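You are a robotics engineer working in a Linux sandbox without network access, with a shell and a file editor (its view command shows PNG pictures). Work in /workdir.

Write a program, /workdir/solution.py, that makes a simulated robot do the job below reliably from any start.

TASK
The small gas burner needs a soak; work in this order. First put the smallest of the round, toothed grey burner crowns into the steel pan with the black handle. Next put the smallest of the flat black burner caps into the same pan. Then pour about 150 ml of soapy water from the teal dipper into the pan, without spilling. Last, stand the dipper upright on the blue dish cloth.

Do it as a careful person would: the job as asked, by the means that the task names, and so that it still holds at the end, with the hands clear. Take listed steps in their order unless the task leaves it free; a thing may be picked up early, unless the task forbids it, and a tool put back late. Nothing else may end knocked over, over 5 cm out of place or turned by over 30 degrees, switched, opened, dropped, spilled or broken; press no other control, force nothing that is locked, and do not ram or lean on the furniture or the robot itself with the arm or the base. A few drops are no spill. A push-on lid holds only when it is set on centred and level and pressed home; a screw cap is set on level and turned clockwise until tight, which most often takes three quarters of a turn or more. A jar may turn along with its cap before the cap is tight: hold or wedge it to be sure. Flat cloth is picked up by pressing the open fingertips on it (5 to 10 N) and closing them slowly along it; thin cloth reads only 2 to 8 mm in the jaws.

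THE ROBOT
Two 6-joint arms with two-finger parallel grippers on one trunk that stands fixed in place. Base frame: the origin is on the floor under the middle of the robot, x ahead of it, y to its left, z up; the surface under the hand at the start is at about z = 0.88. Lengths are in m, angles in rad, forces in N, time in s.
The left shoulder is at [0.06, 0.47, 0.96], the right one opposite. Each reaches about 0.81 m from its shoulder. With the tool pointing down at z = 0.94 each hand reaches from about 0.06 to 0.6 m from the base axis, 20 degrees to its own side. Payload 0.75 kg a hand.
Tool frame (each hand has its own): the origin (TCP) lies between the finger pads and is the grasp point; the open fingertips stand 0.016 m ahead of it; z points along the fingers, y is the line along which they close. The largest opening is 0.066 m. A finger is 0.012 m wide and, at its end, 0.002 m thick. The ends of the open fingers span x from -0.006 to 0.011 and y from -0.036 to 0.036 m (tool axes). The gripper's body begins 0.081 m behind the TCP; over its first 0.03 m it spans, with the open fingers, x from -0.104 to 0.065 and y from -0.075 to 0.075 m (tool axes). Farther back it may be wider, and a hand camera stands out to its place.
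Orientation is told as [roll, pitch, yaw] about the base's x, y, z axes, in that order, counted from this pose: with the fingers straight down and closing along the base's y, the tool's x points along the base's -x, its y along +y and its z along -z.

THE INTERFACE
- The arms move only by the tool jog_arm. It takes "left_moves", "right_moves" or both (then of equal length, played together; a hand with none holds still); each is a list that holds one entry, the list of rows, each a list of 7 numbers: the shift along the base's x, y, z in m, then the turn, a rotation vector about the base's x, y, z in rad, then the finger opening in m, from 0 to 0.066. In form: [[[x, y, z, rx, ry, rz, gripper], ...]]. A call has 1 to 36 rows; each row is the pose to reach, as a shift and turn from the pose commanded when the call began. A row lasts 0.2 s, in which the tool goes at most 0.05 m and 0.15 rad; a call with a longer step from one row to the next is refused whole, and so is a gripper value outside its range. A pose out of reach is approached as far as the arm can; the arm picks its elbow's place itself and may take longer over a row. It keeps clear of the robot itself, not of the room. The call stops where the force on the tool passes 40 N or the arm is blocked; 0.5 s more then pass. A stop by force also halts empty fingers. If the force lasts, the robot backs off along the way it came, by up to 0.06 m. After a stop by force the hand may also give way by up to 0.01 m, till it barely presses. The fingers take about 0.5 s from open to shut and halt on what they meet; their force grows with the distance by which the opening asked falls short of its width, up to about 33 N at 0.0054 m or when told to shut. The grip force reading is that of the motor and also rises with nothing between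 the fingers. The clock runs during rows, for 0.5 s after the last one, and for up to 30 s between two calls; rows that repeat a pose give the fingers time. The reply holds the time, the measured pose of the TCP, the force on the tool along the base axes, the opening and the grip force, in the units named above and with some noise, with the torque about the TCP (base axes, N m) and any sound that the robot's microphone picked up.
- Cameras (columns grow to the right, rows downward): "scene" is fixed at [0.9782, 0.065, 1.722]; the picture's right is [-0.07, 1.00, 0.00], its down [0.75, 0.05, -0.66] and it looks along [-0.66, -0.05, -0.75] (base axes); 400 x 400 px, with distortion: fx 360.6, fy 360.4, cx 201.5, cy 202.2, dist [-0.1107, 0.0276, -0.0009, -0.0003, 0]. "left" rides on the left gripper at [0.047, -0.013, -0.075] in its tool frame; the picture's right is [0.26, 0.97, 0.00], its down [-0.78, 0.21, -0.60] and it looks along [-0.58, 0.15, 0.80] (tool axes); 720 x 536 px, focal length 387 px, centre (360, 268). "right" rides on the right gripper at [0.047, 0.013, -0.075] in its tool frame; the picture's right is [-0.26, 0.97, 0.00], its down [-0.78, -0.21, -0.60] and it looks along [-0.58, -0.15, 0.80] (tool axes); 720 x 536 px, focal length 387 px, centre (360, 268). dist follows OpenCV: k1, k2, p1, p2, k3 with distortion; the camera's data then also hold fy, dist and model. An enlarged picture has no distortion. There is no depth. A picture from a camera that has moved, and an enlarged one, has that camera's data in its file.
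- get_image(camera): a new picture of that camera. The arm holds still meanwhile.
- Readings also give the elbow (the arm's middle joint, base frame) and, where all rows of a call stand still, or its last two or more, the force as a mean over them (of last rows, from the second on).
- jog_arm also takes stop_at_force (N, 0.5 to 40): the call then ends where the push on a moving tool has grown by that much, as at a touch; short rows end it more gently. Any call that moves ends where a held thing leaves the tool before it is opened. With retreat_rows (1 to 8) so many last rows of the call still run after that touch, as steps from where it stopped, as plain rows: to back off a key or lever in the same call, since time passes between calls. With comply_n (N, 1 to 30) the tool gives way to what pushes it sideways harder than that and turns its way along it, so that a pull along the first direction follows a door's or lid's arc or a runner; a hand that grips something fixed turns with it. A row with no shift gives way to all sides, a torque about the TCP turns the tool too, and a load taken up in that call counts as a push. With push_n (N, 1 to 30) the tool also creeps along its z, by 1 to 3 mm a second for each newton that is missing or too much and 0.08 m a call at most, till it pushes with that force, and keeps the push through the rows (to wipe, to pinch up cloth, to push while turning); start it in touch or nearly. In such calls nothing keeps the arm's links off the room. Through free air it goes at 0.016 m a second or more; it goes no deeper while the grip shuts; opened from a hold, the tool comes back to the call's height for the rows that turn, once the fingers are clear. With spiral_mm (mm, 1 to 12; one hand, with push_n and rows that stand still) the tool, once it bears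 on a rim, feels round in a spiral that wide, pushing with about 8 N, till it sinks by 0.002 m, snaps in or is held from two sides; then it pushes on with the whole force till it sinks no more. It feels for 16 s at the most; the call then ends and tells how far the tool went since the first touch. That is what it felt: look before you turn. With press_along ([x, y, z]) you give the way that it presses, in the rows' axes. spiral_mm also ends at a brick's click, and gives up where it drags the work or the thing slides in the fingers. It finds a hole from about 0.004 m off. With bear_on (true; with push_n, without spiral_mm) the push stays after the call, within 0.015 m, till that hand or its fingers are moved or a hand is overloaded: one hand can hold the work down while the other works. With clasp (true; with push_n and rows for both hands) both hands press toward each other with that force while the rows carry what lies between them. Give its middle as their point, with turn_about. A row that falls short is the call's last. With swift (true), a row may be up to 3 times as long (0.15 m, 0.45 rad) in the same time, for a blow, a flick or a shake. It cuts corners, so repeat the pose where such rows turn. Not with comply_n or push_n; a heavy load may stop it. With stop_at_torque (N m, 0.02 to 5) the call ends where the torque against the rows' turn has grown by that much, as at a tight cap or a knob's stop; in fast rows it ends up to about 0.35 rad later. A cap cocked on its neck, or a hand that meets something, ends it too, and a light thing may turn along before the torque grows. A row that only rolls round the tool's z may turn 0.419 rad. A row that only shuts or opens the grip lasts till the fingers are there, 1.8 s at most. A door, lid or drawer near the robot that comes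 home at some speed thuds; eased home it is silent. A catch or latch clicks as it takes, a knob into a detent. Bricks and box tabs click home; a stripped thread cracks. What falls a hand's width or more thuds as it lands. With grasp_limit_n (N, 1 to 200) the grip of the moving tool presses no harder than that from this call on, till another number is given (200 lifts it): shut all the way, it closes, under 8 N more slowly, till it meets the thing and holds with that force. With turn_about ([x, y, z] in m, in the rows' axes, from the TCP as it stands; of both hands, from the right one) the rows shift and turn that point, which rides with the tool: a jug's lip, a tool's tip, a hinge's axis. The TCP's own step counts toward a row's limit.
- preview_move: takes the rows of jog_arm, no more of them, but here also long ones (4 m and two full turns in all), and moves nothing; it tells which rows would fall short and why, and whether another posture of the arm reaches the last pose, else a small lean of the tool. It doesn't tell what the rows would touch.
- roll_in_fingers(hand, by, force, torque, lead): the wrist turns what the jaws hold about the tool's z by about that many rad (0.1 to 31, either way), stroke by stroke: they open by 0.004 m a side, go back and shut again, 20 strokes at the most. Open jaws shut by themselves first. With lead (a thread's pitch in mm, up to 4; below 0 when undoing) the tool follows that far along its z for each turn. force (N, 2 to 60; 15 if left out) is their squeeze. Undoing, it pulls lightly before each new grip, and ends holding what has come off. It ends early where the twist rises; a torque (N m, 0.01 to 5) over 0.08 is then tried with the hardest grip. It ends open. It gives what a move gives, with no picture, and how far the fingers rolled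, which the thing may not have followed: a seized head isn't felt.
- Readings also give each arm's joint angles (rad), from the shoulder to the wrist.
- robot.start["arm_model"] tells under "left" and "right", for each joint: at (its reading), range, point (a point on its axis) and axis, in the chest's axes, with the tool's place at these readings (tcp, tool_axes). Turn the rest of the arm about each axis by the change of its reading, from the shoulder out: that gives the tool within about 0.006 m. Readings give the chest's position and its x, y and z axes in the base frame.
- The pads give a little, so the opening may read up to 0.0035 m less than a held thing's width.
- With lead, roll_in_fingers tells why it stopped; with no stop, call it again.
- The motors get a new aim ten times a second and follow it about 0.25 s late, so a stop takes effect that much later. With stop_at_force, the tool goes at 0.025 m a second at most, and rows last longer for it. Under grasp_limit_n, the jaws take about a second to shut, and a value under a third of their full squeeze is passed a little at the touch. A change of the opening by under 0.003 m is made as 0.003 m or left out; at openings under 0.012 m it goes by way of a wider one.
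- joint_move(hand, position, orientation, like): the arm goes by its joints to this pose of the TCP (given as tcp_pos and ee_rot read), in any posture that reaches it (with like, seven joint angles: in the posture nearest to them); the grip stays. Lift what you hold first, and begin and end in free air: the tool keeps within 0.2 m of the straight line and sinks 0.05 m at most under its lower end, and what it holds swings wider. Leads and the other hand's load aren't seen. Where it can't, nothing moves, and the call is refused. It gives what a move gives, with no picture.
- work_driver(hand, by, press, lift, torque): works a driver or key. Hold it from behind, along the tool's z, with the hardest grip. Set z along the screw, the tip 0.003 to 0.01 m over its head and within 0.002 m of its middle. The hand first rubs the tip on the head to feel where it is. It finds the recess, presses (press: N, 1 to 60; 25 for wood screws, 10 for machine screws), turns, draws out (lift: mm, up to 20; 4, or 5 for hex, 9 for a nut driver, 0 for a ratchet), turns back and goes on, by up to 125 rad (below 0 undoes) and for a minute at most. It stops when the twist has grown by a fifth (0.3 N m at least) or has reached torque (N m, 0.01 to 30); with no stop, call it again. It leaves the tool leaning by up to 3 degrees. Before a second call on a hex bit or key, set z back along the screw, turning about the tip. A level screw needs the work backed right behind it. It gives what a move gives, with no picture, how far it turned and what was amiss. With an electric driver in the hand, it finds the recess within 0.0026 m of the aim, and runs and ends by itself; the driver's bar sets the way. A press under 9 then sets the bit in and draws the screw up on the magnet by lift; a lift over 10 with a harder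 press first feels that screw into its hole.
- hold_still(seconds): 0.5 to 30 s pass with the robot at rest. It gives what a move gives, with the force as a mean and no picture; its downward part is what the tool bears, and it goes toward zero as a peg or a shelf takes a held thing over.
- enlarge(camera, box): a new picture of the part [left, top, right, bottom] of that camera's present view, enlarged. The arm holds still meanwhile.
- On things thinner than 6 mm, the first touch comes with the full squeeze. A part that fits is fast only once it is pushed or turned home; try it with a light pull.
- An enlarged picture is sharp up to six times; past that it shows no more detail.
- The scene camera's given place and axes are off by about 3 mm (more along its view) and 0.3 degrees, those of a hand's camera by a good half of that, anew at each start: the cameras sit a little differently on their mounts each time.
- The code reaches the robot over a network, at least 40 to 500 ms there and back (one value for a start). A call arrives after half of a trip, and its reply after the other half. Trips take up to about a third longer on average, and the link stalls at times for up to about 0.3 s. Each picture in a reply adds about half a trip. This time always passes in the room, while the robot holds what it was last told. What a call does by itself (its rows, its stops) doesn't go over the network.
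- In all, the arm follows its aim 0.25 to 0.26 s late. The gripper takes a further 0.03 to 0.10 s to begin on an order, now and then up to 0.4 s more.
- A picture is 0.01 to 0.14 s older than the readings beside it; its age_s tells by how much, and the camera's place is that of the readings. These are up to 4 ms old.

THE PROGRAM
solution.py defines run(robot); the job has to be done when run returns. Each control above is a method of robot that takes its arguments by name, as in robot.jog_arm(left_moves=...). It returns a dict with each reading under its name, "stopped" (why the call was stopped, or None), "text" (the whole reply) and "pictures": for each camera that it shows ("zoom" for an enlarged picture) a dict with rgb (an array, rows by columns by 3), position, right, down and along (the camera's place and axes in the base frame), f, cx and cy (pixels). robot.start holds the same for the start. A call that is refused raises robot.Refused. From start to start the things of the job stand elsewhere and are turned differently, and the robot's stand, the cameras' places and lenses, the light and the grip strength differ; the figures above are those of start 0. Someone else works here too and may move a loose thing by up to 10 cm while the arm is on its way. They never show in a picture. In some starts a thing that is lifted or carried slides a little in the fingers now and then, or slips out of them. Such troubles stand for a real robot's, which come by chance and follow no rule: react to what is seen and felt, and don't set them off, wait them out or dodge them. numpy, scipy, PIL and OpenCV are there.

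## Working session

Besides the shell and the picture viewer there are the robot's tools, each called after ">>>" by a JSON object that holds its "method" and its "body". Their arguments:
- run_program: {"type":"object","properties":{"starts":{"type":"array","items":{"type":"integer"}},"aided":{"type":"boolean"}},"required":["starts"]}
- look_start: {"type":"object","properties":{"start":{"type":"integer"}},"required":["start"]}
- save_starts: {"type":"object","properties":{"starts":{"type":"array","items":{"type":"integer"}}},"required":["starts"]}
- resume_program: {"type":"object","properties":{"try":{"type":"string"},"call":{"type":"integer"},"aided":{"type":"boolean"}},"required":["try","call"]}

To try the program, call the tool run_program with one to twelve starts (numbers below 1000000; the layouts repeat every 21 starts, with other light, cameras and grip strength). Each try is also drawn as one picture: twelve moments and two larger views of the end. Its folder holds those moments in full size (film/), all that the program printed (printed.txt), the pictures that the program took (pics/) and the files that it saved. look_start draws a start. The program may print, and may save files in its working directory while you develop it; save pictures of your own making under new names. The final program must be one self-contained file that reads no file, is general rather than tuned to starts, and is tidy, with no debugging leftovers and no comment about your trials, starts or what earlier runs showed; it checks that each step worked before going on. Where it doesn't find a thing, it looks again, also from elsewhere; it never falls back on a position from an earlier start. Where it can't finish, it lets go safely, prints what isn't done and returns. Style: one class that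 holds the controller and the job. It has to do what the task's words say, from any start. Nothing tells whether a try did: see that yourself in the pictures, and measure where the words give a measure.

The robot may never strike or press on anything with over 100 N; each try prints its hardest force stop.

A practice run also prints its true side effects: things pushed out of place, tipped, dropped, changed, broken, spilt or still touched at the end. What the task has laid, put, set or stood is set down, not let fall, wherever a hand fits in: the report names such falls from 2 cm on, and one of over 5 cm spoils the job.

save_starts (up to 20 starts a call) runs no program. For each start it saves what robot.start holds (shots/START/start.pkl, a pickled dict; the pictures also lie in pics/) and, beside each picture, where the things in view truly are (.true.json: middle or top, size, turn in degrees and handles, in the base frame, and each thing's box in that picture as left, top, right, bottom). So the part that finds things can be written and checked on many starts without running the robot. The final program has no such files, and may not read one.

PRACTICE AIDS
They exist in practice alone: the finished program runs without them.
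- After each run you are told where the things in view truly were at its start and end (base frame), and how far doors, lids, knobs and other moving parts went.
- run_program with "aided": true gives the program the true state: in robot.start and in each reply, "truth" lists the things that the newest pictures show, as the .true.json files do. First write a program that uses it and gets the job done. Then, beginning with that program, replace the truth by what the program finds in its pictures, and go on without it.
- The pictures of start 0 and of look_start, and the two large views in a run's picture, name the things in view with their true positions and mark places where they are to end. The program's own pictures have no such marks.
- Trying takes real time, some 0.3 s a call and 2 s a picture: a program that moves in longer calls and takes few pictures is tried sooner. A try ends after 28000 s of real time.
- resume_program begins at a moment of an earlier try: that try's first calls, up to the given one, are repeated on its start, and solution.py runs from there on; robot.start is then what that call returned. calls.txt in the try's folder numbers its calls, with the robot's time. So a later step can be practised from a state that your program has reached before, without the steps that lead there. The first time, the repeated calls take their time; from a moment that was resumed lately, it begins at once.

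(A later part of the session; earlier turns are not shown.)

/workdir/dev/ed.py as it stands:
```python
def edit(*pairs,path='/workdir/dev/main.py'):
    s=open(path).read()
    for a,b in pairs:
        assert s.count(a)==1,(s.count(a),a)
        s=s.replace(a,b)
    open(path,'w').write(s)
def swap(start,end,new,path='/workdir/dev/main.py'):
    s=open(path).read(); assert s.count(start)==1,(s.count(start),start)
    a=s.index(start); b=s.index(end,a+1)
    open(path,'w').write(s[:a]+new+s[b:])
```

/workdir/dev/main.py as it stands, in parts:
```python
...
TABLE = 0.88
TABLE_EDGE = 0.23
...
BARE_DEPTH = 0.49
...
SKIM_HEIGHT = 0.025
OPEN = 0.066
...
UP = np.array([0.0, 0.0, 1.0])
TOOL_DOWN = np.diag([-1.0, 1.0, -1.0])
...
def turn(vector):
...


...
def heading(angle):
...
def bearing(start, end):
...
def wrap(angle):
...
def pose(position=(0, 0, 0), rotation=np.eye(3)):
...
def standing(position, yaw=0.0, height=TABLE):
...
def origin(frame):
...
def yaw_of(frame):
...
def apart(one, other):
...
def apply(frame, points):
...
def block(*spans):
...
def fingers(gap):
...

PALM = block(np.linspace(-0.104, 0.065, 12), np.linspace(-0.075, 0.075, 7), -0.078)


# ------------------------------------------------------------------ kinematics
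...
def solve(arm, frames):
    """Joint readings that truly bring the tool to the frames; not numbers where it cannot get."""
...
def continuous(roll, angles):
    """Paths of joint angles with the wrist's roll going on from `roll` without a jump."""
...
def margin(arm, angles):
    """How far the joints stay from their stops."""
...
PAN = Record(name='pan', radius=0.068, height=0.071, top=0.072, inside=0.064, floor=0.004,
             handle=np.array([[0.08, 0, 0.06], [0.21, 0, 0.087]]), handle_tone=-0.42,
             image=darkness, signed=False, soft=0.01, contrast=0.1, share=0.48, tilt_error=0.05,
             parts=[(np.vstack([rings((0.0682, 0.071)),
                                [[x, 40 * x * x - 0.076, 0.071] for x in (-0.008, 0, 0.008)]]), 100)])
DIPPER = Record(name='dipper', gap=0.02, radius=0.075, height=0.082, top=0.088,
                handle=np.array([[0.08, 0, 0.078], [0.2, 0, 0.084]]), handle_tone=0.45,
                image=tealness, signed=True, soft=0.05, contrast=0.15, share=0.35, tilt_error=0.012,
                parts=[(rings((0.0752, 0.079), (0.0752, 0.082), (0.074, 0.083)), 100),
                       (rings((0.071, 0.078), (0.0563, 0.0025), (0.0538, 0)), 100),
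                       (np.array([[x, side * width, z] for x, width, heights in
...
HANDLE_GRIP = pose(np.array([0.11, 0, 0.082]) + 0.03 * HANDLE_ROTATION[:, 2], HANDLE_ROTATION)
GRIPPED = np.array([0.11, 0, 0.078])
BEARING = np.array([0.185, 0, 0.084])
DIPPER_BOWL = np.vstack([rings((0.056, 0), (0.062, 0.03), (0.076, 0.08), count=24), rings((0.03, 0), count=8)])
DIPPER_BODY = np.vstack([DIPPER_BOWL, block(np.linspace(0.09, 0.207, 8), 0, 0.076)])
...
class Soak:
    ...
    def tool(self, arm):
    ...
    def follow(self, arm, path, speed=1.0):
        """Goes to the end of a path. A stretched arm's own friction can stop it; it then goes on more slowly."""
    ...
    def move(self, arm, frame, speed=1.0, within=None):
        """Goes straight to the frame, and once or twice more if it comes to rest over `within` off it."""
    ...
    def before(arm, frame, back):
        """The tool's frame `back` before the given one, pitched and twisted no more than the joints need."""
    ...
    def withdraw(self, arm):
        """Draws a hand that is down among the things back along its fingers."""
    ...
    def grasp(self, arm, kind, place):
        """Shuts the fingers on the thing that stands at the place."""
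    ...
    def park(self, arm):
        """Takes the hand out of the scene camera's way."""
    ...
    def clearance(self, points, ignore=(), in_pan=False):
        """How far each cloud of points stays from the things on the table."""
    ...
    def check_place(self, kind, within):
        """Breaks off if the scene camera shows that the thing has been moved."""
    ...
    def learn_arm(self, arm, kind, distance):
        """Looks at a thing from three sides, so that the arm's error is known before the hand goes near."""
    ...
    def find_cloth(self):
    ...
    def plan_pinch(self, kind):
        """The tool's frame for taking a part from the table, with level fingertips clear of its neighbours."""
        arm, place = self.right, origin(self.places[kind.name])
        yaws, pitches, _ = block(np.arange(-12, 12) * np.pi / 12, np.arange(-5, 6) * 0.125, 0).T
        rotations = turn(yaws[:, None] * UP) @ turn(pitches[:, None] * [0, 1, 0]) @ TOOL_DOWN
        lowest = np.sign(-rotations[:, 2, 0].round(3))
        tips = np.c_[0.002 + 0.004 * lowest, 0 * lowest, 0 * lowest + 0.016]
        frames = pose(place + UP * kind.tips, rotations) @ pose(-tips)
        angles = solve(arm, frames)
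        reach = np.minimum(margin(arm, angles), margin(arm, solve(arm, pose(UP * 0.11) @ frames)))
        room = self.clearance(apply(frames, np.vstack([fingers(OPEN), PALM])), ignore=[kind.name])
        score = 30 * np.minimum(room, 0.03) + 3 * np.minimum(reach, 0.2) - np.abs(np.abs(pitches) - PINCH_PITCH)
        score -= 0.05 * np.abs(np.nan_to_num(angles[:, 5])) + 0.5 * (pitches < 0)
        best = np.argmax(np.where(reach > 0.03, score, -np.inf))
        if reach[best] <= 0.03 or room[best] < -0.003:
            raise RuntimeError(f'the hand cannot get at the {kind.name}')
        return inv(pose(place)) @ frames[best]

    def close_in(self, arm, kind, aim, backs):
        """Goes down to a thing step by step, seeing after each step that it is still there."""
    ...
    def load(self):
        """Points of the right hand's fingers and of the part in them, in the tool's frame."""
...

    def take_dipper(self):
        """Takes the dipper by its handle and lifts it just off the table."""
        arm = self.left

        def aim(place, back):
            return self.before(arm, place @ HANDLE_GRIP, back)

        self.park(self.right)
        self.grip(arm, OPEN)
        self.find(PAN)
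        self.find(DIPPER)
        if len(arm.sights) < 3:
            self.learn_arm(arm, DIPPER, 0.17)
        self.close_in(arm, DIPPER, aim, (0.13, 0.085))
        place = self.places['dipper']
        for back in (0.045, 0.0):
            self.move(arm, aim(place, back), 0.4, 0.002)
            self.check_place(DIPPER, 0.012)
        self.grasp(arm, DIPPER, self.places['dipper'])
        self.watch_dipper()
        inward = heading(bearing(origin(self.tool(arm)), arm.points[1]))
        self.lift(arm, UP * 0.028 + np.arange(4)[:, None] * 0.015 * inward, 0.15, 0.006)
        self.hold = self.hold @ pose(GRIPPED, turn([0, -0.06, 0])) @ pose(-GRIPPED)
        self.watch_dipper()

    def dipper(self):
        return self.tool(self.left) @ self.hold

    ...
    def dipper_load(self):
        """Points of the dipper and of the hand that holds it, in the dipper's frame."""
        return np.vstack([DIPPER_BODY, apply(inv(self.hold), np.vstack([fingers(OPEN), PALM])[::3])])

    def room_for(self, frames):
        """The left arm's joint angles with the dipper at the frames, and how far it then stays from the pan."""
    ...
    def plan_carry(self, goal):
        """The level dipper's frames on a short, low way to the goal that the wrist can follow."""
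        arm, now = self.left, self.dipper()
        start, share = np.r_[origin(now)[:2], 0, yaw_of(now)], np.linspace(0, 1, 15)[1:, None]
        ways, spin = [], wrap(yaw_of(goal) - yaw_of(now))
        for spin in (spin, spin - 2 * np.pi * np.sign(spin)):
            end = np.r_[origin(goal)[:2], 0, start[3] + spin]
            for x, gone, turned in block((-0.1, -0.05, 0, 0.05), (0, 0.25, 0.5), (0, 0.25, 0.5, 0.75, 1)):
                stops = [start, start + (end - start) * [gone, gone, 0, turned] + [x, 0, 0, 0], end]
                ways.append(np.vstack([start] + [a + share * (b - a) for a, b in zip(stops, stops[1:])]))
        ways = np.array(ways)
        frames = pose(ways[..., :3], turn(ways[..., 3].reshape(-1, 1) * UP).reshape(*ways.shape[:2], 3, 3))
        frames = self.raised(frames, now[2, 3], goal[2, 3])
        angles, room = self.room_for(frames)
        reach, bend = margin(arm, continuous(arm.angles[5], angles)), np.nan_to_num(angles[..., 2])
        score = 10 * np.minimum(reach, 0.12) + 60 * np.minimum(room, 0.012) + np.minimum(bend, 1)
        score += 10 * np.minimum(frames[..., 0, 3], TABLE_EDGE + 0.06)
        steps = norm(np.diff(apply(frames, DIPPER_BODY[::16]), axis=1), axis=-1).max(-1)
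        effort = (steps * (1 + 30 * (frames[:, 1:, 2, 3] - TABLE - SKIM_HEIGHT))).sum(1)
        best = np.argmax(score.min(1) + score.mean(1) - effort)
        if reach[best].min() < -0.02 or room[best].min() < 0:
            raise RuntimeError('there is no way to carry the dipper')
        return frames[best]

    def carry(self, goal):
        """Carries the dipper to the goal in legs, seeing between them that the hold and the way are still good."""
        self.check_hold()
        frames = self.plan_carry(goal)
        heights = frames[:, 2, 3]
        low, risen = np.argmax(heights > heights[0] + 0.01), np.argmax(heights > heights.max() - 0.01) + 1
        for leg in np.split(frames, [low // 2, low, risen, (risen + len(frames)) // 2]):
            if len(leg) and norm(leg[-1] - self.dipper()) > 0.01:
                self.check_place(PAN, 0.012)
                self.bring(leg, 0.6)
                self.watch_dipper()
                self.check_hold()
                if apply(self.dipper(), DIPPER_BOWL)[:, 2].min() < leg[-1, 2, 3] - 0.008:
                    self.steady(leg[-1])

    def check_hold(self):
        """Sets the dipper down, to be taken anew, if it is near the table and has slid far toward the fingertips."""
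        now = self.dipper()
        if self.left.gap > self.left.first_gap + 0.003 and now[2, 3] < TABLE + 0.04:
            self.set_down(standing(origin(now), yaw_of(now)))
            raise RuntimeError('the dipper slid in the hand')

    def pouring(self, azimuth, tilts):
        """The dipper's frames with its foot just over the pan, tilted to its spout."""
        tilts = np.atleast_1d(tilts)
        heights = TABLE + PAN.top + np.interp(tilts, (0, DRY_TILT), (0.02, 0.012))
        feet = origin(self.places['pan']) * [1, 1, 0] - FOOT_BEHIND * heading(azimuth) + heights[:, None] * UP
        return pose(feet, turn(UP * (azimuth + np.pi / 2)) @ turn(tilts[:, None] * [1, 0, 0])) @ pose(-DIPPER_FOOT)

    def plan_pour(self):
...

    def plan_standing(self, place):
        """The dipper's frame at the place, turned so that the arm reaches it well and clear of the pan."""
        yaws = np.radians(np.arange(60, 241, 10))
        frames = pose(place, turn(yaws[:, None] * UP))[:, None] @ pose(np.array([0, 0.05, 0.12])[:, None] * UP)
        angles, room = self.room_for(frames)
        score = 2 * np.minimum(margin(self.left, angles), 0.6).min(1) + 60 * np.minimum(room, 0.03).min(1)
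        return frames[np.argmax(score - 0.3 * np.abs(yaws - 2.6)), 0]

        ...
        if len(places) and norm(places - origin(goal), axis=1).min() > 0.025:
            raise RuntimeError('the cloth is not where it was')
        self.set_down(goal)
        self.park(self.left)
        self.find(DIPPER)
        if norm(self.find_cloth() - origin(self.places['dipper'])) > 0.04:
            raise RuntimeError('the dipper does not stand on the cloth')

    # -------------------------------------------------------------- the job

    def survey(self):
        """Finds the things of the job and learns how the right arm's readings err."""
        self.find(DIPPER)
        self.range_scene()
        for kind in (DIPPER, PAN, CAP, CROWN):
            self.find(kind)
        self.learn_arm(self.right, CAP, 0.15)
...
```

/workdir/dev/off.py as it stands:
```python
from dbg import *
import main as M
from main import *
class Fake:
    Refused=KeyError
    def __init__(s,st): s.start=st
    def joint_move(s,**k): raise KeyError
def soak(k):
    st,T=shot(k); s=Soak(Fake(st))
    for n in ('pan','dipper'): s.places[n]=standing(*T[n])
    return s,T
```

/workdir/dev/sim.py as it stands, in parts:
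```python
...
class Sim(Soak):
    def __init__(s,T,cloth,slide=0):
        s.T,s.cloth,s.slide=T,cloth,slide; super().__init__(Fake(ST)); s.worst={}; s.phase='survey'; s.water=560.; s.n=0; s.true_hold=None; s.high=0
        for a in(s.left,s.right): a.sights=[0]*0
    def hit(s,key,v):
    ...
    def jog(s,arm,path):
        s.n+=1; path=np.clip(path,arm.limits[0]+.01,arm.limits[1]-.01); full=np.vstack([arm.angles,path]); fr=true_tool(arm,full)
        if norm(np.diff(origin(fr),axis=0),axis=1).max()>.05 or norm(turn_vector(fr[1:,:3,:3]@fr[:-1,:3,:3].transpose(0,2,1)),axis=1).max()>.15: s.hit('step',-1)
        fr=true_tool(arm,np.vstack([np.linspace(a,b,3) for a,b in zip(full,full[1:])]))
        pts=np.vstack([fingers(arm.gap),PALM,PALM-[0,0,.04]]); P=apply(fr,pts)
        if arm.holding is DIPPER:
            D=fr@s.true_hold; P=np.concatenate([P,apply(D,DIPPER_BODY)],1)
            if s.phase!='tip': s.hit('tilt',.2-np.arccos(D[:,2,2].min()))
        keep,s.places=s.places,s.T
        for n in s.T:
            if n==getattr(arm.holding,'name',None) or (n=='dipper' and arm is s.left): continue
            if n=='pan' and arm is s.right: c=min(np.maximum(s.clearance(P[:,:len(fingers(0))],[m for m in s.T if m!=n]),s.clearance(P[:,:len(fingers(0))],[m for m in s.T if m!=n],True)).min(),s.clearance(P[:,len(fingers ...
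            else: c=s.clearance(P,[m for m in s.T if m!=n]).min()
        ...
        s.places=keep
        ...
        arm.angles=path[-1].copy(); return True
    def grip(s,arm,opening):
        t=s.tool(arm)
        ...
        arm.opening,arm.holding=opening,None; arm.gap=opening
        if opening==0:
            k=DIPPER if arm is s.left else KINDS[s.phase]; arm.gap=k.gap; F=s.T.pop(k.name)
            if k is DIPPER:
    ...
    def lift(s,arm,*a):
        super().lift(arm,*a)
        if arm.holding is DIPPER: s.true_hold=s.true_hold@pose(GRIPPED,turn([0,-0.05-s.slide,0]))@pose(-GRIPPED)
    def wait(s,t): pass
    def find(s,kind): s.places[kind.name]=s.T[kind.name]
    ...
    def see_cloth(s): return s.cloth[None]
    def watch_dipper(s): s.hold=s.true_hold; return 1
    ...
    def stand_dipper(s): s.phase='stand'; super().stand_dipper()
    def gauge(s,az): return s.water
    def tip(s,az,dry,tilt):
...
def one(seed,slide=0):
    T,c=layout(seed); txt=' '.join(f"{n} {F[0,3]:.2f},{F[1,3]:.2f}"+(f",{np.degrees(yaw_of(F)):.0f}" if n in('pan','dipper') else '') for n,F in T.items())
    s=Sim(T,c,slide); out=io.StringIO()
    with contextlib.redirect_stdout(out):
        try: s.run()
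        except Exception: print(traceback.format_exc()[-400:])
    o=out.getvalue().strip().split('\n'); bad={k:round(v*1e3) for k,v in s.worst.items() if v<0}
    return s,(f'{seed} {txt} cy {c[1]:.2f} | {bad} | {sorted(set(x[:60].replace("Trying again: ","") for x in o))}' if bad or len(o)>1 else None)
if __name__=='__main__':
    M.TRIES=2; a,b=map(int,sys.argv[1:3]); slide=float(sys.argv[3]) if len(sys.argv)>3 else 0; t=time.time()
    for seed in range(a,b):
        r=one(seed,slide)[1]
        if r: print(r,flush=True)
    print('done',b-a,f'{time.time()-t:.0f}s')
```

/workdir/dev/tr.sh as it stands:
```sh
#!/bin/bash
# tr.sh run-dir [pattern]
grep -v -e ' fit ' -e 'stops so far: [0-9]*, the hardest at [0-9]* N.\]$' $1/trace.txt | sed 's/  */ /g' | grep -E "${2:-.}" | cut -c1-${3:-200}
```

```bash
cd /workdir/dev; export OMP_NUM_THREADS=1 OPENBLAS_NUM_THREADS=1; (timeout 570 python sim.py 60 150 > /tmp/s0.txt 2>&1 & timeout 570 python sim.py 150 230 0.15 > /tmp/s1.txt 2>&1; wait); cat /tmp/s0.txt /tmp/s1.txt | sed -E "s/'cap:drop': -?[0-9],? ?//; s/\['Done; about 1[0-9]+ ml were poured.'\]//; s/ cap [-0-9.,]+ crown [-0-9.,]+//" | grep -v '{} | $' | cut -c1-260; ./tr.sh ../runs/036_start153 'watch_dipper|move\(left|grip\(left' 170 | head -12
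```

```text
68 pan 0.44,-0.06,0 dipper 0.33,0.12,-28 cy 0.11 | {} | ['Gave up, as the left arm does not reach there; 0 ml were pou', 'the left arm does not reach there.']
75 pan 0.42,0.02,21 dipper 0.31,0.24,-26 cy 0.16 | {} | ['Gave up, as there is no way to carry the dipper; 147 ml were', 'there is no way to carry the dipper.']
77 pan 0.44,-0.11,0 dipper 0.43,0.26,75 cy 0.06 | {'pour:bowl': -47} | 
78 pan 0.43,0.04,172 dipper 0.34,0.23,29 cy 0.16 | {'crown:pan': 0} | 
80 pan 0.45,0.08,19 dipper 0.31,0.26,-101 cy 0.21 | {'crown:pan': -4, 'cap:pan': -4} | ['Gave up, as there is no way to carry the dipper; 147 ml were', 'there is no way to carry the dipper.']
81 pan 0.44,-0.11,0 dipper 0.32,0.08,-106 cy 0.06 | {} | ['Gave up, as the left arm does not reach there; 0 ml were pou', 'the left arm does not reach there.']
87 pan 0.41,-0.02,16 dipper 0.31,0.22,62 cy 0.11 | {'stand:pan': -7} | 
89 pan 0.44,-0.01,0 dipper 0.44,0.20,89 cy 0.16 | {'pour:bowl': -8} | 
93 pan 0.44,0.04,0 dipper 0.36,0.30,59 cy 0.21 | {'pour:bowl': -8} | 
98 pan 0.44,-0.06,0 dipper 0.35,0.30,60 cy 0.11 | {'pour:bowl': -18} | 
99 pan 0.43,0.10,-173 dipper 0.33,0.33,-12 cy 0.21 | {'crown:pan': 0, } | 
100 pan 0.44,-0.01,0 dipper 0.30,0.35,32 cy 0.16 | {'pour:bowl': -8} | 
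101 pan 0.44,-0.06,0 dipper 0.35,0.14,-28 cy 0.11 | {} | ['Gave up, as the left arm does not reach there; 0 ml were pou', 'the left arm does not reach there.']
110 pan 0.42,-0.03,172 dipper 0.32,0.25,1 cy 0.11 | {'pour:bowl': -2} | 
114 pan 0.39,-0.04,174 dipper 0.37,0.20,-40 cy 0.11 | {'pour:gripang': -142} | 
116 pan 0.44,-0.06,0 dipper 0.44,0.26,70 cy 0.11 | {'pour:bowl': -57} | 
119 pan 0.43,-0.07,157 dipper 0.32,0.30,11 cy 0.11 | {'pour:bowl': -18} | 
124 pan 0.46,0.08,10 dipper 0.31,0.33,-21 cy 0.21 | {'crown:pan': -4, 'cap:pan': -4, 'pour:gripang': -50} | 
131 pan 0.44,-0.06,0 dipper 0.39,0.19,49 cy 0.11 | {'pour:bowl': -11} | 
133 pan 0.44,-0.06,0 dipper 0.34,0.23,35 cy 0.11 | {'pour:bowl': -9} | 
135 pan 0.45,-0.07,154 dipper 0.29,0.26,-41 cy 0.11 | {'pour:gripang': -100} | 
143 pan 0.44,0.10,-171 dipper 0.35,0.27,26 cy 0.21 | {'crown:pan': 0, } | 
done 90 483s
150 pan 0.41,-0.04,-19 dipper 0.28,0.29,-90 cy 0.11 | {'pour:tilt': 0} | 
151 pan 0.44,-0.01,0 dipper 0.29,0.35,33 cy 0.16 | {'pour:bowl': -18} | 
152 pan 0.44,-0.01,0 dipper 0.35,0.22,-32 cy 0.16 | {'pour:gripang': -8} | ['Gave up, as there is no way to carry the dipper; 0 ml were p', 'there is no way to carry the dipper.']
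153 pan 0.44,-0.01,0 dipper 0.43,0.22,-153 cy 0.16 | {'pour:tilt': 0} | 
155 pan 0.42,-0.09,-16 dipper 0.32,0.23,-54 cy 0.06 | {} | ['Gave up, as there is no way to carry the dipper; 0 ml were p', 'there is no way to carry the dipper.']
158 pan 0.43,-0.04,15 dipper 0.34,0.31,-128 cy 0.11 | {'pour:tilt': 0} | 
159 pan 0.44,0.04,0 dipper 0.36,0.33,83 cy 0.21 | {'pour:tilt': 0} | 
160 pan 0.39,-0.07,-151 dipper 0.33,0.20,-10 cy 0.06 | {} | ['Gave up, as there is no way to carry the dipper; 0 ml were p', 'there is no way to carry the dipper.']
163 pan 0.44,-0.06,0 dipper 0.38,0.27,-90 cy 0.11 | {'pour:tilt': 0} | 
164 pan 0.44,-0.06,0 dipper 0.34,0.15,-117 cy 0.11 | {'pour:tilt': 0} | 
165 pan 0.44,-0.05,174 dipper 0.34,0.25,29 cy 0.11 | {'pour:bowl': -18, 'pour:tilt': 0} | 
169 pan 0.42,0.07,161 dipper 0.41,0.36,69 cy 0.21 | {'cap:pan': -2, 'pour:bowl': -48} | 
170 pan 0.45,0.05,-20 dipper 0.28,0.18,57 cy 0.16 | {'cap:pan': -2, 'pour:tilt': 0} | 
171 pan 0.44,-0.01,0 dipper 0.44,0.34,-120 cy 0.16 | {'pour:tilt': 0} | 
172 pan 0.43,-0.08,178 dipper 0.35,0.23,-122 cy 0.11 | {'pour:tilt': 0} | 
173 pan 0.45,0.04,-156 dipper 0.35,0.29,37 cy 0.16 | {'pour:bowl': -30} | 
174 pan 0.44,-0.06,0 dipper 0.35,0.27,-105 cy 0.11 | {'pour:tilt': 0} | 
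176 pan 0.44,-0.06,0 dipper 0.44,0.29,116 cy 0.11 | {'pour:tilt': 0} | 
178 pan 0.44,-0.06,0 dipper 0.41,0.29,-95 cy 0.11 | {'pour:tilt': 0} | 
181 pan 0.45,-0.01,2 dipper 0.37,0.20,50 cy 0.16 | {'pour:tilt': 0} | 
182 pan 0.44,-0.01,0 dipper 0.37,0.24,101 cy 0.16 | {'pour:tilt': 0} | 
183 pan 0.45,0.05,-18 dipper 0.40,0.30,-111 cy 0.21 | {'cap:pan': -2, 'pour:tilt': 0} | 
184 pan 0.45,-0.03,-161 dipper 0.35,0.19,-96 cy 0.11 | {} | ['Gave up, as there is no way to carry the dipper; 0 ml were p', 'there is no way to carry the dipper.']
185 pan 0.44,-0.06,0 dipper 0.32,0.24,76 cy 0.11 | {'pour:tilt': 0} | 
186 pan 0.39,-0.16,-14 dipper 0.39,0.20,-84 cy 0.06 | {} | ['Gave up, as there is no way to carry the dipper; 0 ml were p', 'there is no way to carry the dipper.']
188 pan 0.45,-0.04,-166 dipper 0.40,0.18,53 cy 0.11 | {'pour:bowl': -18, 'pour:tilt': 0} | 
189 pan 0.44,-0.06,0 dipper 0.44,0.21,76 cy 0.11 | {'pour:bowl': -48, 'pour:tilt': 0} | 
190 pan 0.41,-0.00,8 dipper 0.39,0.18,-140 cy 0.11 | {'pour:tilt': 0} | 
191 pan 0.42,-0.09,177 dipper 0.30,0.26,-46 cy 0.06 | {'pour:gripang': -100} | ['Gave up, as there is no way to carry the dipper; 0 ml were p', 'there is no way to carry the dipper.']
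192 pan 0.44,-0.01,0 dipper 0.34,0.18,65 cy 0.16 | {'pour:tilt': 0} | 
193 pan 0.40,-0.02,167 dipper 0.38,0.24,58 cy 0.16 | {'pour:bowl': -17, 'pour:tilt': 0} | 
194 pan 0.43,0.06,12 dipper 0.31,0.36,34 cy 0.21 | {'pour:bowl': -14} | 
195 pan 0.40,-0.09,30 dipper 0.42,0.19,-156 cy 0.11 | {'pour:tilt': 0} | 
198 pan 0.44,-0.06,0 dipper 0.41,0.18,62 cy 0.11 | {'pour:bowl': -18, 'pour:tilt': 0} | 
199 pan 0.45,-0.09,-150 dipper 0.44,0.18,-137 cy 0.11 | {'pour:tilt': 0} | 
200 pan 0.44,-0.11,0 dipper 0.33,0.19,-115 cy 0.06 | {'pour:tilt': 0} | 
201 pan 0.40,-0.02,21 dipper 0.29,0.29,-13 cy 0.11 | {'pour:bowl': -6} | ['Gave up, as there is no way to carry the dipper; 147 ml were', 'there is no way to carry the dipper.']
202 pan 0.44,-0.06,0 dipper 0.42,0.25,-72 cy 0.11 | {} | ['Gave up, as there is no way to carry the dipper; 0 ml were p', 'there is no way to carry the dipper.']
203 pan 0.44,-0.06,0 dipper 0.40,0.26,-81 cy 0.11 | {} | ['Gave up, as there is no way to carry the dipper; 0 ml were p', 'there is no way to carry the dipper.']
204 pan 0.44,-0.01,0 dipper 0.34,0.28,38 cy 0.16 | {'pour:bowl': -17} | 
205 pan 0.44,-0.06,0 dipper 0.34,0.13,88 cy 0.11 | {'pour:tilt': 0} | 
207 pan 0.44,-0.11,0 dipper 0.44,0.22,96 cy 0.06 | {'pour:bowl': -2} | 
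208 pan 0.40,0.05,27 dipper 0.42,0.40,-82 cy 0.21 | {'crown:pan': 0, 'pour:tilt': 0, 'stand:pan': -7} | 
209 pan 0.44,-0.01,0 dipper 0.44,0.25,98 cy 0.16 | {'pour:tilt': 0} | 
211 pan 0.45,-0.09,-179 dipper 0.38,0.18,-100 cy 0.11 | {} | ['Gave up, as there is no way to carry the dipper; 0 ml were p', 'there is no way to carry the dipper.']
212 pan 0.44,-0.11,0 dipper 0.36,0.22,-118 cy 0.06 | {'pour:tilt': 0} | 
213 pan 0.44,-0.06,0 dipper 0.33,0.31,-52 cy 0.11 | {} | ['Gave up, as there is no way to carry the dipper; 0 ml were p', 'there is no way to carry the dipper.']
214 pan 0.45,-0.14,27 dipper 0.37,0.20,-135 cy 0.06 | {'pour:tilt': 0} | 
217 pan 0.39,0.05,19 dipper 0.28,0.19,36 cy 0.16 | {'pour:tilt': 0} | ['Gave up, as there is no way to carry the dipper; 147 ml were', 'there is no way to carry the dipper.']
218 pan 0.45,-0.04,159 dipper 0.32,0.14,82 cy 0.11 | {'pour:tilt': 0} | 
219 pan 0.44,-0.06,0 dipper 0.42,0.31,-99 cy 0.11 | {'pour:tilt': 0} | 
220 pan 0.42,-0.01,-169 dipper 0.28,0.22,67 cy 0.16 | {'pour:tilt': 0} | 
221 pan 0.44,-0.06,0 dipper 0.43,0.25,-65 cy 0.11 | {'pour:gripang': 0} | ['Gave up, as there is no way to carry the dipper; 0 ml were p', 'there is no way to carry the dipper.']
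223 pan 0.44,-0.06,0 dipper 0.39,0.18,71 cy 0.11 | {'pour:bowl': -18, 'pour:tilt': 0} | 
224 pan 0.44,-0.01,0 dipper 0.32,0.35,-80 cy 0.16 | {'pour:tilt': 0} | 
225 pan 0.44,-0.01,0 dipper 0.41,0.33,125 cy 0.16 | {'pour:tilt': 0} | 
226 pan 0.46,0.09,-173 dipper 0.36,0.23,105 cy 0.21 | {'crown:pan': 0, } | 
227 pan 0.44,-0.06,0 dipper 0.41,0.17,-176 cy 0.11 | {'pour:tilt': 0} | 
228 pan 0.44,-0.01,0 dipper 0.37,0.22,90 cy 0.16 | {'pour:tilt': 0} | 
229 pan 0.43,-0.06,29 dipper 0.43,0.27,-160 cy 0.11 | {'pour:tilt': 0} | ['Gave up, as there is no way to carry the dipper; 147 ml were', 'there is no way to carry the dipper.']
done 80 501s
 [87-87 t202 c0.0] grip(left, 0.066) -> None gap 0.066 F [0.8, -0.6, 0.8] z 1.1308
 [98-98 t232 c0.0] move(left, <[0.4272 0.2727 1.0582] y-13 l20.1>, 0.5, 0.003) -> None miss [ 0.1 -1.1 1. ] [-0.1 0.2 -0.2] F [-15.2, 6.8, -7.3] m 0.07
 [100-100 t235 c0.0] move(left, <[0.4251 0.274 1.0103] y-12 l28.6>, 0.5, 0.003) -> None miss [0.2 1.7 0.8] [ 0.1 -0.2 0. ] F [4.5, -2.9, 6.0] m 0.06
 [102-103 t240 c0.0] move(left, <[0.4058 0.2782 0.975 ] y-12 l28.6>, 0.4, 0.002) -> None miss [-0.9 -0.3 -1. ] [ 0.2 0.3 -0.1] F [3.3, -0.8, -7.1] m 0.05
 [105-106 t244 c0.0] move(left, <[0.3847 0.2827 0.9355] y-9 l28.6>, 0.4, 0.002) -> None miss [-0.5 0. -1.2] [ 0.1 -0.3 0.1] F [15.7, -7.0, 0.4] m 0.08
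 [108-108 t246 c0.0] grip(left, 0) -> None gap 0.0188 F [16.6, -6.7, -0.5] z 0.9345
 [109-109 t246 c0.1] watch_dipper() -> view D <[0.2917 0.3008 0.8808] y-11 l0.6> gap 0.0188
 [110-110 t250 c0.0] move(left, <[0.3843 0.2834 0.9625] y-9 l28.4>, 0.15, 0.006) -> None miss [0.1 0.3 0.8] [ 0.1 -0.4 0.3] F [0.5, -0.1, -13.5] m 0.10
 [111-111 t250 c0.1] watch_dipper() -> view D <[0.2973 0.299 0.9028] y-10 l4.4> gap 0.0186
 [121-121 t277 c0.0] watch_dipper() -> view D <[0.3726 0.0022 0.9683] y109 l1.9> gap 0.0188
 [122-122 t279 c0.0] move(left, <[0.3354 0.0847 1.0258] y112 l34.0>, 0.3, 0.003) -> None miss [-0.7 0.2 1.9] [-0.2 0.1 0. ] F [12.2, -14.5, -2.9] m 1.13
 [125-125 t282 c0.0] watch_dipper() -> view D <[ 0.3696 -0.0003 0.9735] y110 l0.2> gap 0.0188
```

```bash
cd /workdir/dev; python - <<'E'
from off import *
np.set_printoptions(precision=3,suppress=True)
for t in json.load(open('/workdir/shots/13/pics/000_scene.true.json'))['things']: print({k:v for k,v in t.items() if k in('name','centre','size','yaw','foot_top_z')})
for k in range(21):
    s,T=soak(k); a=s.left; D=s.places.pop('dipper'); G=D@HANDLE_GRIP; cy=T['cloth'][0][1]
    fr=np.array([s.before(a,G,b) for b in (.13,.085,.045,0)]); P=apply(fr,np.vstack([fingers(OPEN),PALM,PALM-[0,0,.04]]))
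    box=np.maximum(np.maximum(.505-P[...,0],cy+.232-P[...,1]),P[...,2]-1.03).min(1)
    E=apply(D,np.array([[.207,0,0]]))[0]
    print(k,origin(D)[:2],f'{np.degrees(yaw_of(D)):.0f} end',E[:2]-[0,cy-.113],'m',margin(a,solve(a,np.array([G,pose(UP*.028)@G,G@pose(GRIPPED*0,turn([0,0,0]))])))[:2],'bowl',(box*1e3).round(),f'depth {P[...,0][P[...,2]<1.04].max():.3f} pan {s.clearance(P).min()*1e3:.0f}')
E
```

```text
{'name': 'small burner crown', 'centre': [0.356, -0.269, 0.89], 'size': [0.047, 0.047, 0.02], 'yaw': -80.0, 'foot_top_z': [0.88, 0.9]}
{'name': 'milk pan', 'centre': [0.515, -0.063, 0.929], 'size': [0.288, 0.145, 0.098], 'yaw': 0.0, 'foot_top_z': [0.88, 0.978]}
{'name': 'small burner cap', 'centre': [0.464, -0.287, 0.882], 'size': [0.054, 0.054, 0.005], 'yaw': -53.0, 'foot_top_z': [0.88, 0.885]}
{'name': 'water dipper', 'centre': [0.351, 0.2, 0.925], 'size': [0.282, 0.162, 0.091], 'yaw': 22.0, 'foot_top_z': [0.88, 0.971]}
{'name': 'dish cloth', 'centre': [0.628, 0.113, 0.881]}
{'name': 'washing up bowl', 'centre': [0.685, 0.505, 0.955], 'size': [0.36, 0.32, 0.15], 'yaw': 0.0, 'foot_top_z': [0.88, 1.03]}
0 [0.381 0.199] 96 end [0.359 0.405] m [0.896 0.949] bowl [73. 65. 59. 58.] depth 0.449 pan 199
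1 [0.352 0.282] -104 end [0.302 0.081] m [0.543 0.467] bowl [170. 149. 137. 116.] depth 0.408 pan 83
2 [0.324 0.195] 97 end [0.299 0.4  ] m [0.704 0.762] bowl [123. 116. 114. 111.] depth 0.391 pan 258
3 [0.338 0.245] -99 end [0.306 0.041] m [0.435 0.359] bowl [180. 181. 166. 149.] depth 0.401 pan 53
4 [0.428 0.158] -177 end [0.221 0.147] m [0.992 1.031] bowl [182. 162. 143. 123.] depth 0.363 pan 92
5 [0.296 0.21 ] 77 end [0.342 0.412] m [0.812 0.867] bowl [80. 80. 84. 89.] depth 0.416 pan 250
6 [0.284 0.316] -11 end [0.488 0.176] m [0.051 0.061] bowl [94. 82. 81. 80.] depth 0.507 pan 97
7 [0.358 0.342] 92 end [0.35  0.499] m [0.847 0.833] bowl [80. 77. 75. 74.] depth 0.430 pan 340
8 [0.4  0.18] 110 end [0.329 0.375] m [0.84  0.894] bowl [98. 76. 65. 62.] depth 0.447 pan 233
9 [0.416 0.159] 173 end [0.211 0.184] m [0.974 1.026] bowl [183. 162. 143. 121.] depth 0.357 pan 139
10 [0.399 0.12 ] 180 end [0.192 0.12 ] m [0.956 0.993] bowl [210. 188. 169. 150.] depth 0.330 pan 115
11 [0.381 0.276] -123 end [0.268 0.103] m [0.703 0.627] bowl [170. 152. 138. 126.] depth 0.406 pan 99
12 [0.4  0.13] 110 end [0.329 0.375] m [0.919 0.972] bowl [98. 76. 65. 62.] depth 0.447 pan 209
13 [0.289 0.18 ] 22 end [0.481 0.258] m [0.536 0.461] bowl [48. 30. 30. 41.] depth 0.513 pan 155
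14 [0.326 0.269] 77 end [0.372 0.471] m [0.887 0.828] bowl [57. 53. 54. 59.] depth 0.446 pan 301
15 [0.426 0.252] 174 end [0.22  0.174] m [0.735 0.792] bowl [174. 153. 134. 114.] depth 0.366 pan 131
16 [0.328 0.293] 74 end [0.385 0.442] m [0.856 0.771] bowl [57. 41. 41. 47.] depth 0.458 pan 264
17 [0.345 0.266] -68 end [0.423 0.074] m [0.202 0.172] bowl [129. 101. 109.  89.] depth 0.494 pan 79
18 [0.293 0.259] 54 end [0.414 0.376] m [0.761 0.686] bowl [48. 18. 18. 29.] depth 0.478 pan 219
19 [0.364 0.304] -105 end [0.31  0.054] m [0.589 0.512] bowl [191. 170. 157. 137.] depth 0.419 pan 55
20 [0.436 0.232] -93 end [0.425 0.025] m [0.193 0.099] bowl [128. 147. 157. 151.] depth 0.507 pan 57
```

View /workdir/shots/13/pics/000_scene.png

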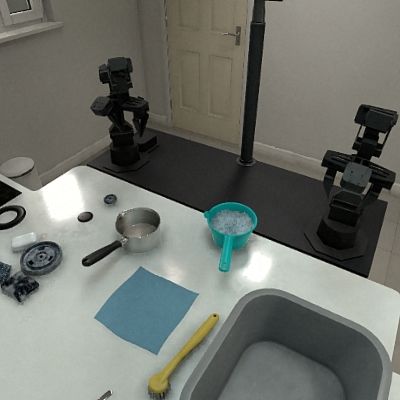

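```bash
cd /workdir/dev; cat > fix24.py <<'E'
from ed import *
swap("    def take_dipper(self):","    def dipper(self):",'''    def ease(self, places):
        """How readily the hand takes and lifts the dipper at each of the places; below zero it cannot."""
        arm, grips = self.left, places @ HANDLE_GRIP
        reach = np.minimum(margin(arm, solve(arm, grips)), margin(arm, solve(arm, pose(UP * SKIM_HEIGHT) @ grips)))
        hand = apply(grips, HAND)
        room = self.clearance(hand, ignore=['dipper', 'crown', 'cap'])
        return np.minimum(reach - 0.03, 10 * np.minimum(room - 0.005, BARE_DEPTH + 0.03 - hand[..., 0].max(-1)))

    def plan_swing(self):
        """A grip on the handle from above, and the least turn and shift on the table that make the dipper easy
        to take. The latter are given as changes of its frame."""
        arm, place, share = self.left, self.places['dipper'], np.linspace(0, 1, 12)[:, None]
        inward = heading(bearing(origin(place), arm.points[1]) - yaw_of(place))
        spins, pulls, _ = block(np.arange(-8, 9) * 0.3, (0, 0.03, 0.06), 0).T
        ways = np.array([pose(share * pull * inward, turn(share * spin * UP)) for spin, pull in zip(spins, pulls)])
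        body = apply(place @ ways, DIPPER_BODY)
        score = 10 * np.minimum(self.ease(place @ ways[:, -1]), 0.2) - 0.3 * np.abs(spins) - 5 * pulls
        score += 100 * np.minimum(self.clearance(body, ignore=['dipper', 'crown', 'cap']).min(1), 0.012)
        score -= 100 * np.maximum(body[..., 0].max((1, 2)) - max(body[0, 0, :, 0].max(), BARE_DEPTH), 0)
        score -= 100 * np.maximum(TABLE_EDGE + 0.05 - origin(place @ ways[:, -1])[:, 0], 0)
        way = ways[np.argmax(score)]
        flips, leans, _ = block((0, np.pi), np.arange(-4, 5) * 0.1, 0).T
        grips = pose(SWING_GRIP, turn(leans[:, None] * [0, 1, 0]) @ turn(flips[:, None] * UP) @ TOOL_DOWN)
        frames = np.concatenate([[pose(UP * 0.06) @ place], place @ way]) @ grips[:, None]
        angles = solve(arm, frames).reshape(len(grips), -1, 6)
        reach = margin(arm, continuous(angles[:, :1, 5], angles)).min(1)
        best = np.argmax(np.minimum(reach, 0.25) - 0.2 * np.abs(leans))
        if reach[best] < 0:
            raise RuntimeError('the hand cannot get at the dipper')
        return grips[best], way

    def swing_dipper(self):
        """Turns a dipper whose handle points an awkward way, without lifting it."""
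        arm, (grip, way) = self.left, self.plan_swing()
        self.close_in(arm, DIPPER, lambda place, back: pose(UP * back) @ place @ grip, (0.06, 0.035))
        place = self.places['dipper']
        self.move(arm, place @ grip, 0.4, 0.002)
        self.grip(arm, 0)
        try:
            if abs(arm.gap - DIPPER.gap) < 0.009:
                self.follow(arm, continuous(arm.angles[5], solve(arm, pose(UP * 0.001) @ place @ way @ grip)), 0.3)
        finally:
            self.grip(arm, OPEN)
        self.places['dipper'] = place @ way[-1]
        self.lift(arm, UP * np.array([[0.06], [0.04]]), 0.5)
        self.find(DIPPER)

    def take_dipper(self):
        """Takes the dipper by its handle and lifts it just off the table."""
        arm = self.left

        def aim(place, back):
            return self.before(arm, place @ HANDLE_GRIP, back)

        self.park(self.right)
        self.grip(arm, OPEN)
        self.find(PAN)
        self.find(DIPPER)
        if len(arm.sights) < 3:
            self.learn_arm(arm, DIPPER, 0.17)
        if self.ease(self.places['dipper'][None])[0] < 0:
            self.swing_dipper()
        self.close_in(arm, DIPPER, aim, (0.13, 0.085))
        place = self.places['dipper']
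        for back in (0.045, 0.0):
            self.move(arm, aim(place, back), 0.4, 0.002)
            self.check_place(DIPPER, 0.012)
        self.grasp(arm, DIPPER, self.places['dipper'])
        self.watch_dipper()
        inward = heading(bearing(origin(self.tool(arm)), arm.points[1]))
        self.lift(arm, UP * 0.028 + np.arange(4)[:, None] * 0.015 * inward, 0.15, 0.006)
        self.hold = self.hold @ pose(GRIPPED, turn([0, -0.06, 0])) @ pose(-GRIPPED)
        self.watch_dipper()

''')
edit(("""PALM = block(np.linspace(-0.104, 0.065, 12), np.linspace(-0.075, 0.075, 7), -0.078)
""","""PALM = block(np.linspace(-0.104, 0.065, 12), np.linspace(-0.075, 0.075, 7), -0.078)
HAND = np.vstack([fingers(OPEN), PALM])
"""),
("self.clearance(apply(frames, np.vstack([fingers(OPEN), PALM])), ignore","self.clearance(apply(frames, HAND), ignore"),
("np.vstack([fingers(OPEN), PALM])[::3]","HAND[::3]"),
("""GRIPPED = np.array([0.11, 0, 0.078])
""","""SWING_GRIP = np.array([0.115, 0, 0.074])
GRIPPED = np.array([0.11, 0, 0.078])
"""),
("""        if reach[best].min() < -0.02 or room[best].min() < 0:
            raise RuntimeError('there is no way to carry the dipper')
        return frames[best]
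""","""        return frames[best] if reach[best].min() > -0.02 and room[best].min() > 0 else None
"""),
('''on a short, low way to the goal that the wrist can follow."""''','''on a short, low way to the goal that the wrist can follow, or None."""'''),
("""        frames = self.plan_carry(goal)
        heights = frames[:, 2, 3]
""","""        frames = self.plan_carry(goal)
        if frames is None:
            self.rest_dipper()
            raise RuntimeError('there is no way to carry the dipper')
        heights = frames[:, 2, 3]
"""))
swap("    def check_hold(self):","    def pouring(self",'''    def check_hold(self):
        """Sets the dipper down, to be taken anew, if it is near the table and has slid far toward the fingertips."""
        if self.left.gap > self.left.first_gap + 0.003 and self.dipper()[2, 3] < TABLE + 0.04 and self.rest_dipper():
            raise RuntimeError('the dipper slid in the hand')

    def rest_dipper(self):
        """Sets the dipper down right where it is. False if there is no room for it on the table."""
        place = standing(origin(self.dipper()), yaw_of(self.dipper()))
        room = self.room_for(place[None])[1][0] > 0.003 and TABLE_EDGE + 0.03 < place[0, 3] < BARE_DEPTH
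        if room:
            self.set_down(place)
        return room

''')
swap("    def plan_standing(self, place):","    # -------------------------------------------------------------- the job",'''    def plan_standing(self, cloth):
        """The dipper's frame on the cloth, near its middle, where the arm reaches it well and clear of the pan."""
        x, y, yaws = block((-0.03, 0), (-0.03, -0.015, 0, 0.015, 0.03), np.radians(np.arange(120, 241, 10))).T
        frames = pose(cloth + np.c_[x, y, 0 * x], turn(yaws[:, None] * UP))
        angles, room = self.room_for(frames[:, None] @ pose(np.array([0, 0.05, 0.12])[:, None] * UP))
        score = 2 * np.minimum(margin(self.left, angles), 0.6).min(1) + 100 * np.minimum(room, 0.025).min(1)
        return frames[np.argmax(score - 0.3 * np.abs(yaws - 2.6) - 20 * np.hypot(x, y))]

    def set_down(self, goal):
        """Lowers the dipper from just over the goal till it stands, and lets it go."""
        arm = self.left

        def lower(height, speed, within=None):
            self.move(arm, self.before(arm, pose(UP * height) @ goal @ inv(self.hold), 0), speed, within)
            self.watch_dipper()

        self.watch_dipper()
        for height in (0.02, 0.006):
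            lower(height, 0.3, 0.004)
        for _ in range(2):
            with suppress(RuntimeError):
                lower(-0.001, 0.12)
            if self.dipper()[2, 3] < TABLE + 0.005:
                break
        self.places['dipper'] = standing(origin(self.dipper()), yaw_of(self.dipper()))
        self.grip(arm, OPEN)
        self.withdraw(arm)

    def stand_dipper(self):
        if not self.left.holding:
            self.take_dipper()
        cloth = self.find_cloth()
        goal = self.plan_standing(cloth)
        self.carry(pose(UP * 0.05) @ goal)
        places = self.see_cloth()
        if len(places) and norm(places - cloth, axis=1).min() > 0.025:
            raise RuntimeError('the cloth is not where it was')
        self.set_down(goal)
        self.park(self.left)
        self.find(DIPPER)
        if np.abs(self.find_cloth() - origin(self.places['dipper'])).max() > 0.045:
            raise RuntimeError('the dipper does not stand on the cloth')

''')
E
python fix24.py
python - <<'E'
s=open('sim.py').read()
s=s.replace("        if opening==0:\n","""        if s.drag is not None and opening>0:
            F=t@s.drag; s.T['dipper']=standing(origin(F),yaw_of(F)); s.drag=None
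        if opening==0 and s.phase=='swing':
            s.drag=inv(t)@s.T['dipper']; arm.gap=.02
        elif opening==0:
""")
s=s.replace("s.high=0","s.high=0; s.drag=None; s.swung=''")
s=s.replace("        if arm.holding is DIPPER:\n            D=","        if s.drag is not None and arm is s.left: P=np.concatenate([P,apply(fr@s.drag,DIPPER_BODY)],1)\n        if arm.holding is DIPPER:\n            D=")
s=s.replace("    def gauge(s","""    def swing_dipper(s):
        ph,s.phase=s.phase,'swing'; a=s.T['dipper']
        try: super().swing_dipper()
        finally: s.phase=ph
        b=s.T['dipper']; s.swung+=f' SW {np.degrees(wrap(yaw_of(b)-yaw_of(a))):.0f} {apart(a,b):.2f}'
    def gauge(s""")
s=s.replace("if arm.holding is DIPPER: s.true_hold=s.true_hold@pose(GRIPPED,turn([0,-0.05-s.slide,0]))@pose(-GRIPPED)","if arm.holding is DIPPER: s.true_hold=s.true_hold@pose(GRIPPED,turn([0,-0.05-s.slide,0]))@pose(-GRIPPED); s.slide=0")
s=s.replace("s.hit('tilt',.2-","s.hit('tilt',.22-")
s=s.replace("""bad={k:round(v*1e3) for k,v in s.worst.items() if v<0}""","""bad={k:round(v*1e3) for k,v in s.worst.items() if v<-.0025 and k not in('cap:drop',)}; o=[x for x in o if 'Done' not in x]""")
s=s.replace("cy {c[1]:.2f} | {bad}","cy {c[1]:.2f}{s.swung} | {bad}").replace("if bad or len(o)>1 else None","if bad or o or (s.swung and 'v' in sys.argv) else None")
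s=s.replace("for n,F in T.items())\n    s=Sim","for n,F in T.items() if n in('pan','dipper'))\n    s=Sim")
s=s.replace("M.TRIES=2; a,b=map(int,sys.argv[1:3]); slide=float(sys.argv[3]) if len(sys.argv)>3 else 0; t=time.time()\n    for seed in range(a,b):","M.TRIES=3; seeds=list(eval(sys.argv[1])); slide=float(sys.argv[2]); t=time.time()\n    for seed in seeds:").replace("'done',b-a","'done',len(seeds)")
open('sim.py','w').write(s)
E
export OMP_NUM_THREADS=1 OPENBLAS_NUM_THREADS=1; (timeout 570 python sim.py 7,13,18,20,22,31,36,42,50,68,75,77,80,81,87,89,98,101,114,116,119,135 0 v > /tmp/s0.txt 2>&1 & timeout 570 python sim.py 152,155,160,184,186,191,201,202,203,211,213,217,221,229,208 0.15 v > /tmp/s1.txt 2>&1; wait); cat /tmp/s0.txt /tmp/s1.txt | cut -c1-260
```

```text
7 pan 0.43,0.03,174 dipper 0.29,0.39,-12 cy 0.21 SW -69 0.00 | {} | []
13 pan 0.44,0.04,0 dipper 0.33,0.35,-27 cy 0.21 SW -52 0.00 | {} | []
18 pan 0.44,0.04,0 dipper 0.34,0.32,39 cy 0.21 SW 34 0.00 | {} | []
20 pan 0.44,0.04,0 dipper 0.30,0.32,-33 cy 0.21 SW -52 0.00 | {} | []
22 pan 0.43,-0.06,179 dipper 0.32,0.32,-28 cy 0.16 SW -52 0.00 | {} | []
31 pan 0.44,-0.06,0 dipper 0.39,0.21,64 cy 0.11 SW 17 0.00 | {} | []
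36 pan 0.44,-0.06,0 dipper 0.43,0.20,66 cy 0.11 SW 34 0.00 | {'swing:bowl': -12} | []
42 pan 0.44,-0.11,0 dipper 0.34,0.25,52 cy 0.06 | {'pour:bowl': -25} | []
50 pan 0.43,0.05,-17 dipper 0.29,0.28,-35 cy 0.16 SW 34 0.00 | {} | []
68 pan 0.44,-0.06,0 dipper 0.33,0.12,-28 cy 0.11 SW 34 0.06 | {} | []
75 pan 0.42,0.02,21 dipper 0.31,0.24,-26 cy 0.16 SW 17 0.03 | {} | []
77 pan 0.44,-0.11,0 dipper 0.43,0.26,75 cy 0.06 SW 34 0.00 | {'swing:bowl': -20} | []
80 pan 0.45,0.08,19 dipper 0.31,0.26,-101 cy 0.21 | {'crown:pan': -4, 'cap:pan': -4} | []
81 pan 0.44,-0.11,0 dipper 0.32,0.08,-106 cy 0.06 SW -34 0.00 | {} | []
89 pan 0.44,-0.01,0 dipper 0.44,0.20,89 cy 0.16 | {'pour:bowl': -8} | []
98 pan 0.44,-0.06,0 dipper 0.35,0.30,60 cy 0.11 | {'pour:bowl': -18} | []
101 pan 0.44,-0.06,0 dipper 0.35,0.14,-28 cy 0.11 SW -103 0.00 | {} | []
114 pan 0.39,-0.04,174 dipper 0.37,0.20,-40 cy 0.11 SW -86 0.00 | {} | []
116 pan 0.44,-0.06,0 dipper 0.44,0.26,70 cy 0.11 SW 34 0.00 | {'swing:bowl': -28} | []
119 pan 0.43,-0.07,157 dipper 0.32,0.30,11 cy 0.11 SW 0 0.03 | {'pour:bowl': -7, 'swing:bowl': -5} | []
135 pan 0.45,-0.07,154 dipper 0.29,0.26,-41 cy 0.11 SW -52 0.00 | {} | []
done 22 111s
152 pan 0.44,-0.01,0 dipper 0.35,0.22,-32 cy 0.16 SW 34 0.06 | {} | []
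155 pan 0.42,-0.09,-16 dipper 0.32,0.23,-54 cy 0.06 SW -34 0.00 | {} | []
160 pan 0.39,-0.07,-151 dipper 0.33,0.20,-10 cy 0.06 SW 17 0.06 | {'pour:bowl': -8} | []
184 pan 0.45,-0.03,-161 dipper 0.35,0.19,-96 cy 0.11 | {} | ['there is no way to carry the dipper.']
186 pan 0.39,-0.16,-14 dipper 0.39,0.20,-84 cy 0.06 SW -17 0.00 | {} | []
191 pan 0.42,-0.09,177 dipper 0.30,0.26,-46 cy 0.06 SW -34 0.00 | {} | []
201 pan 0.40,-0.02,21 dipper 0.29,0.29,-13 cy 0.11 | {'pour:bowl': -6} | []
202 pan 0.44,-0.06,0 dipper 0.42,0.25,-72 cy 0.11 SW -34 0.00 | {} | []
203 pan 0.44,-0.06,0 dipper 0.40,0.26,-81 cy 0.11 | {'pour:table': -9} | ['there is no way to carry the dipper.']
211 pan 0.45,-0.09,-179 dipper 0.38,0.18,-100 cy 0.11 | {'pour:table': -9} | ['there is no way to carry the dipper.']
213 pan 0.44,-0.06,0 dipper 0.33,0.31,-52 cy 0.11 | {} | ['there is no way to carry the dipper.']
221 pan 0.44,-0.06,0 dipper 0.43,0.25,-65 cy 0.11 SW -34 0.00 | {} | []
208 pan 0.40,0.05,27 dipper 0.42,0.40,-82 cy 0.21 SW -0 0.03 | {} | []
done 15 82s
```

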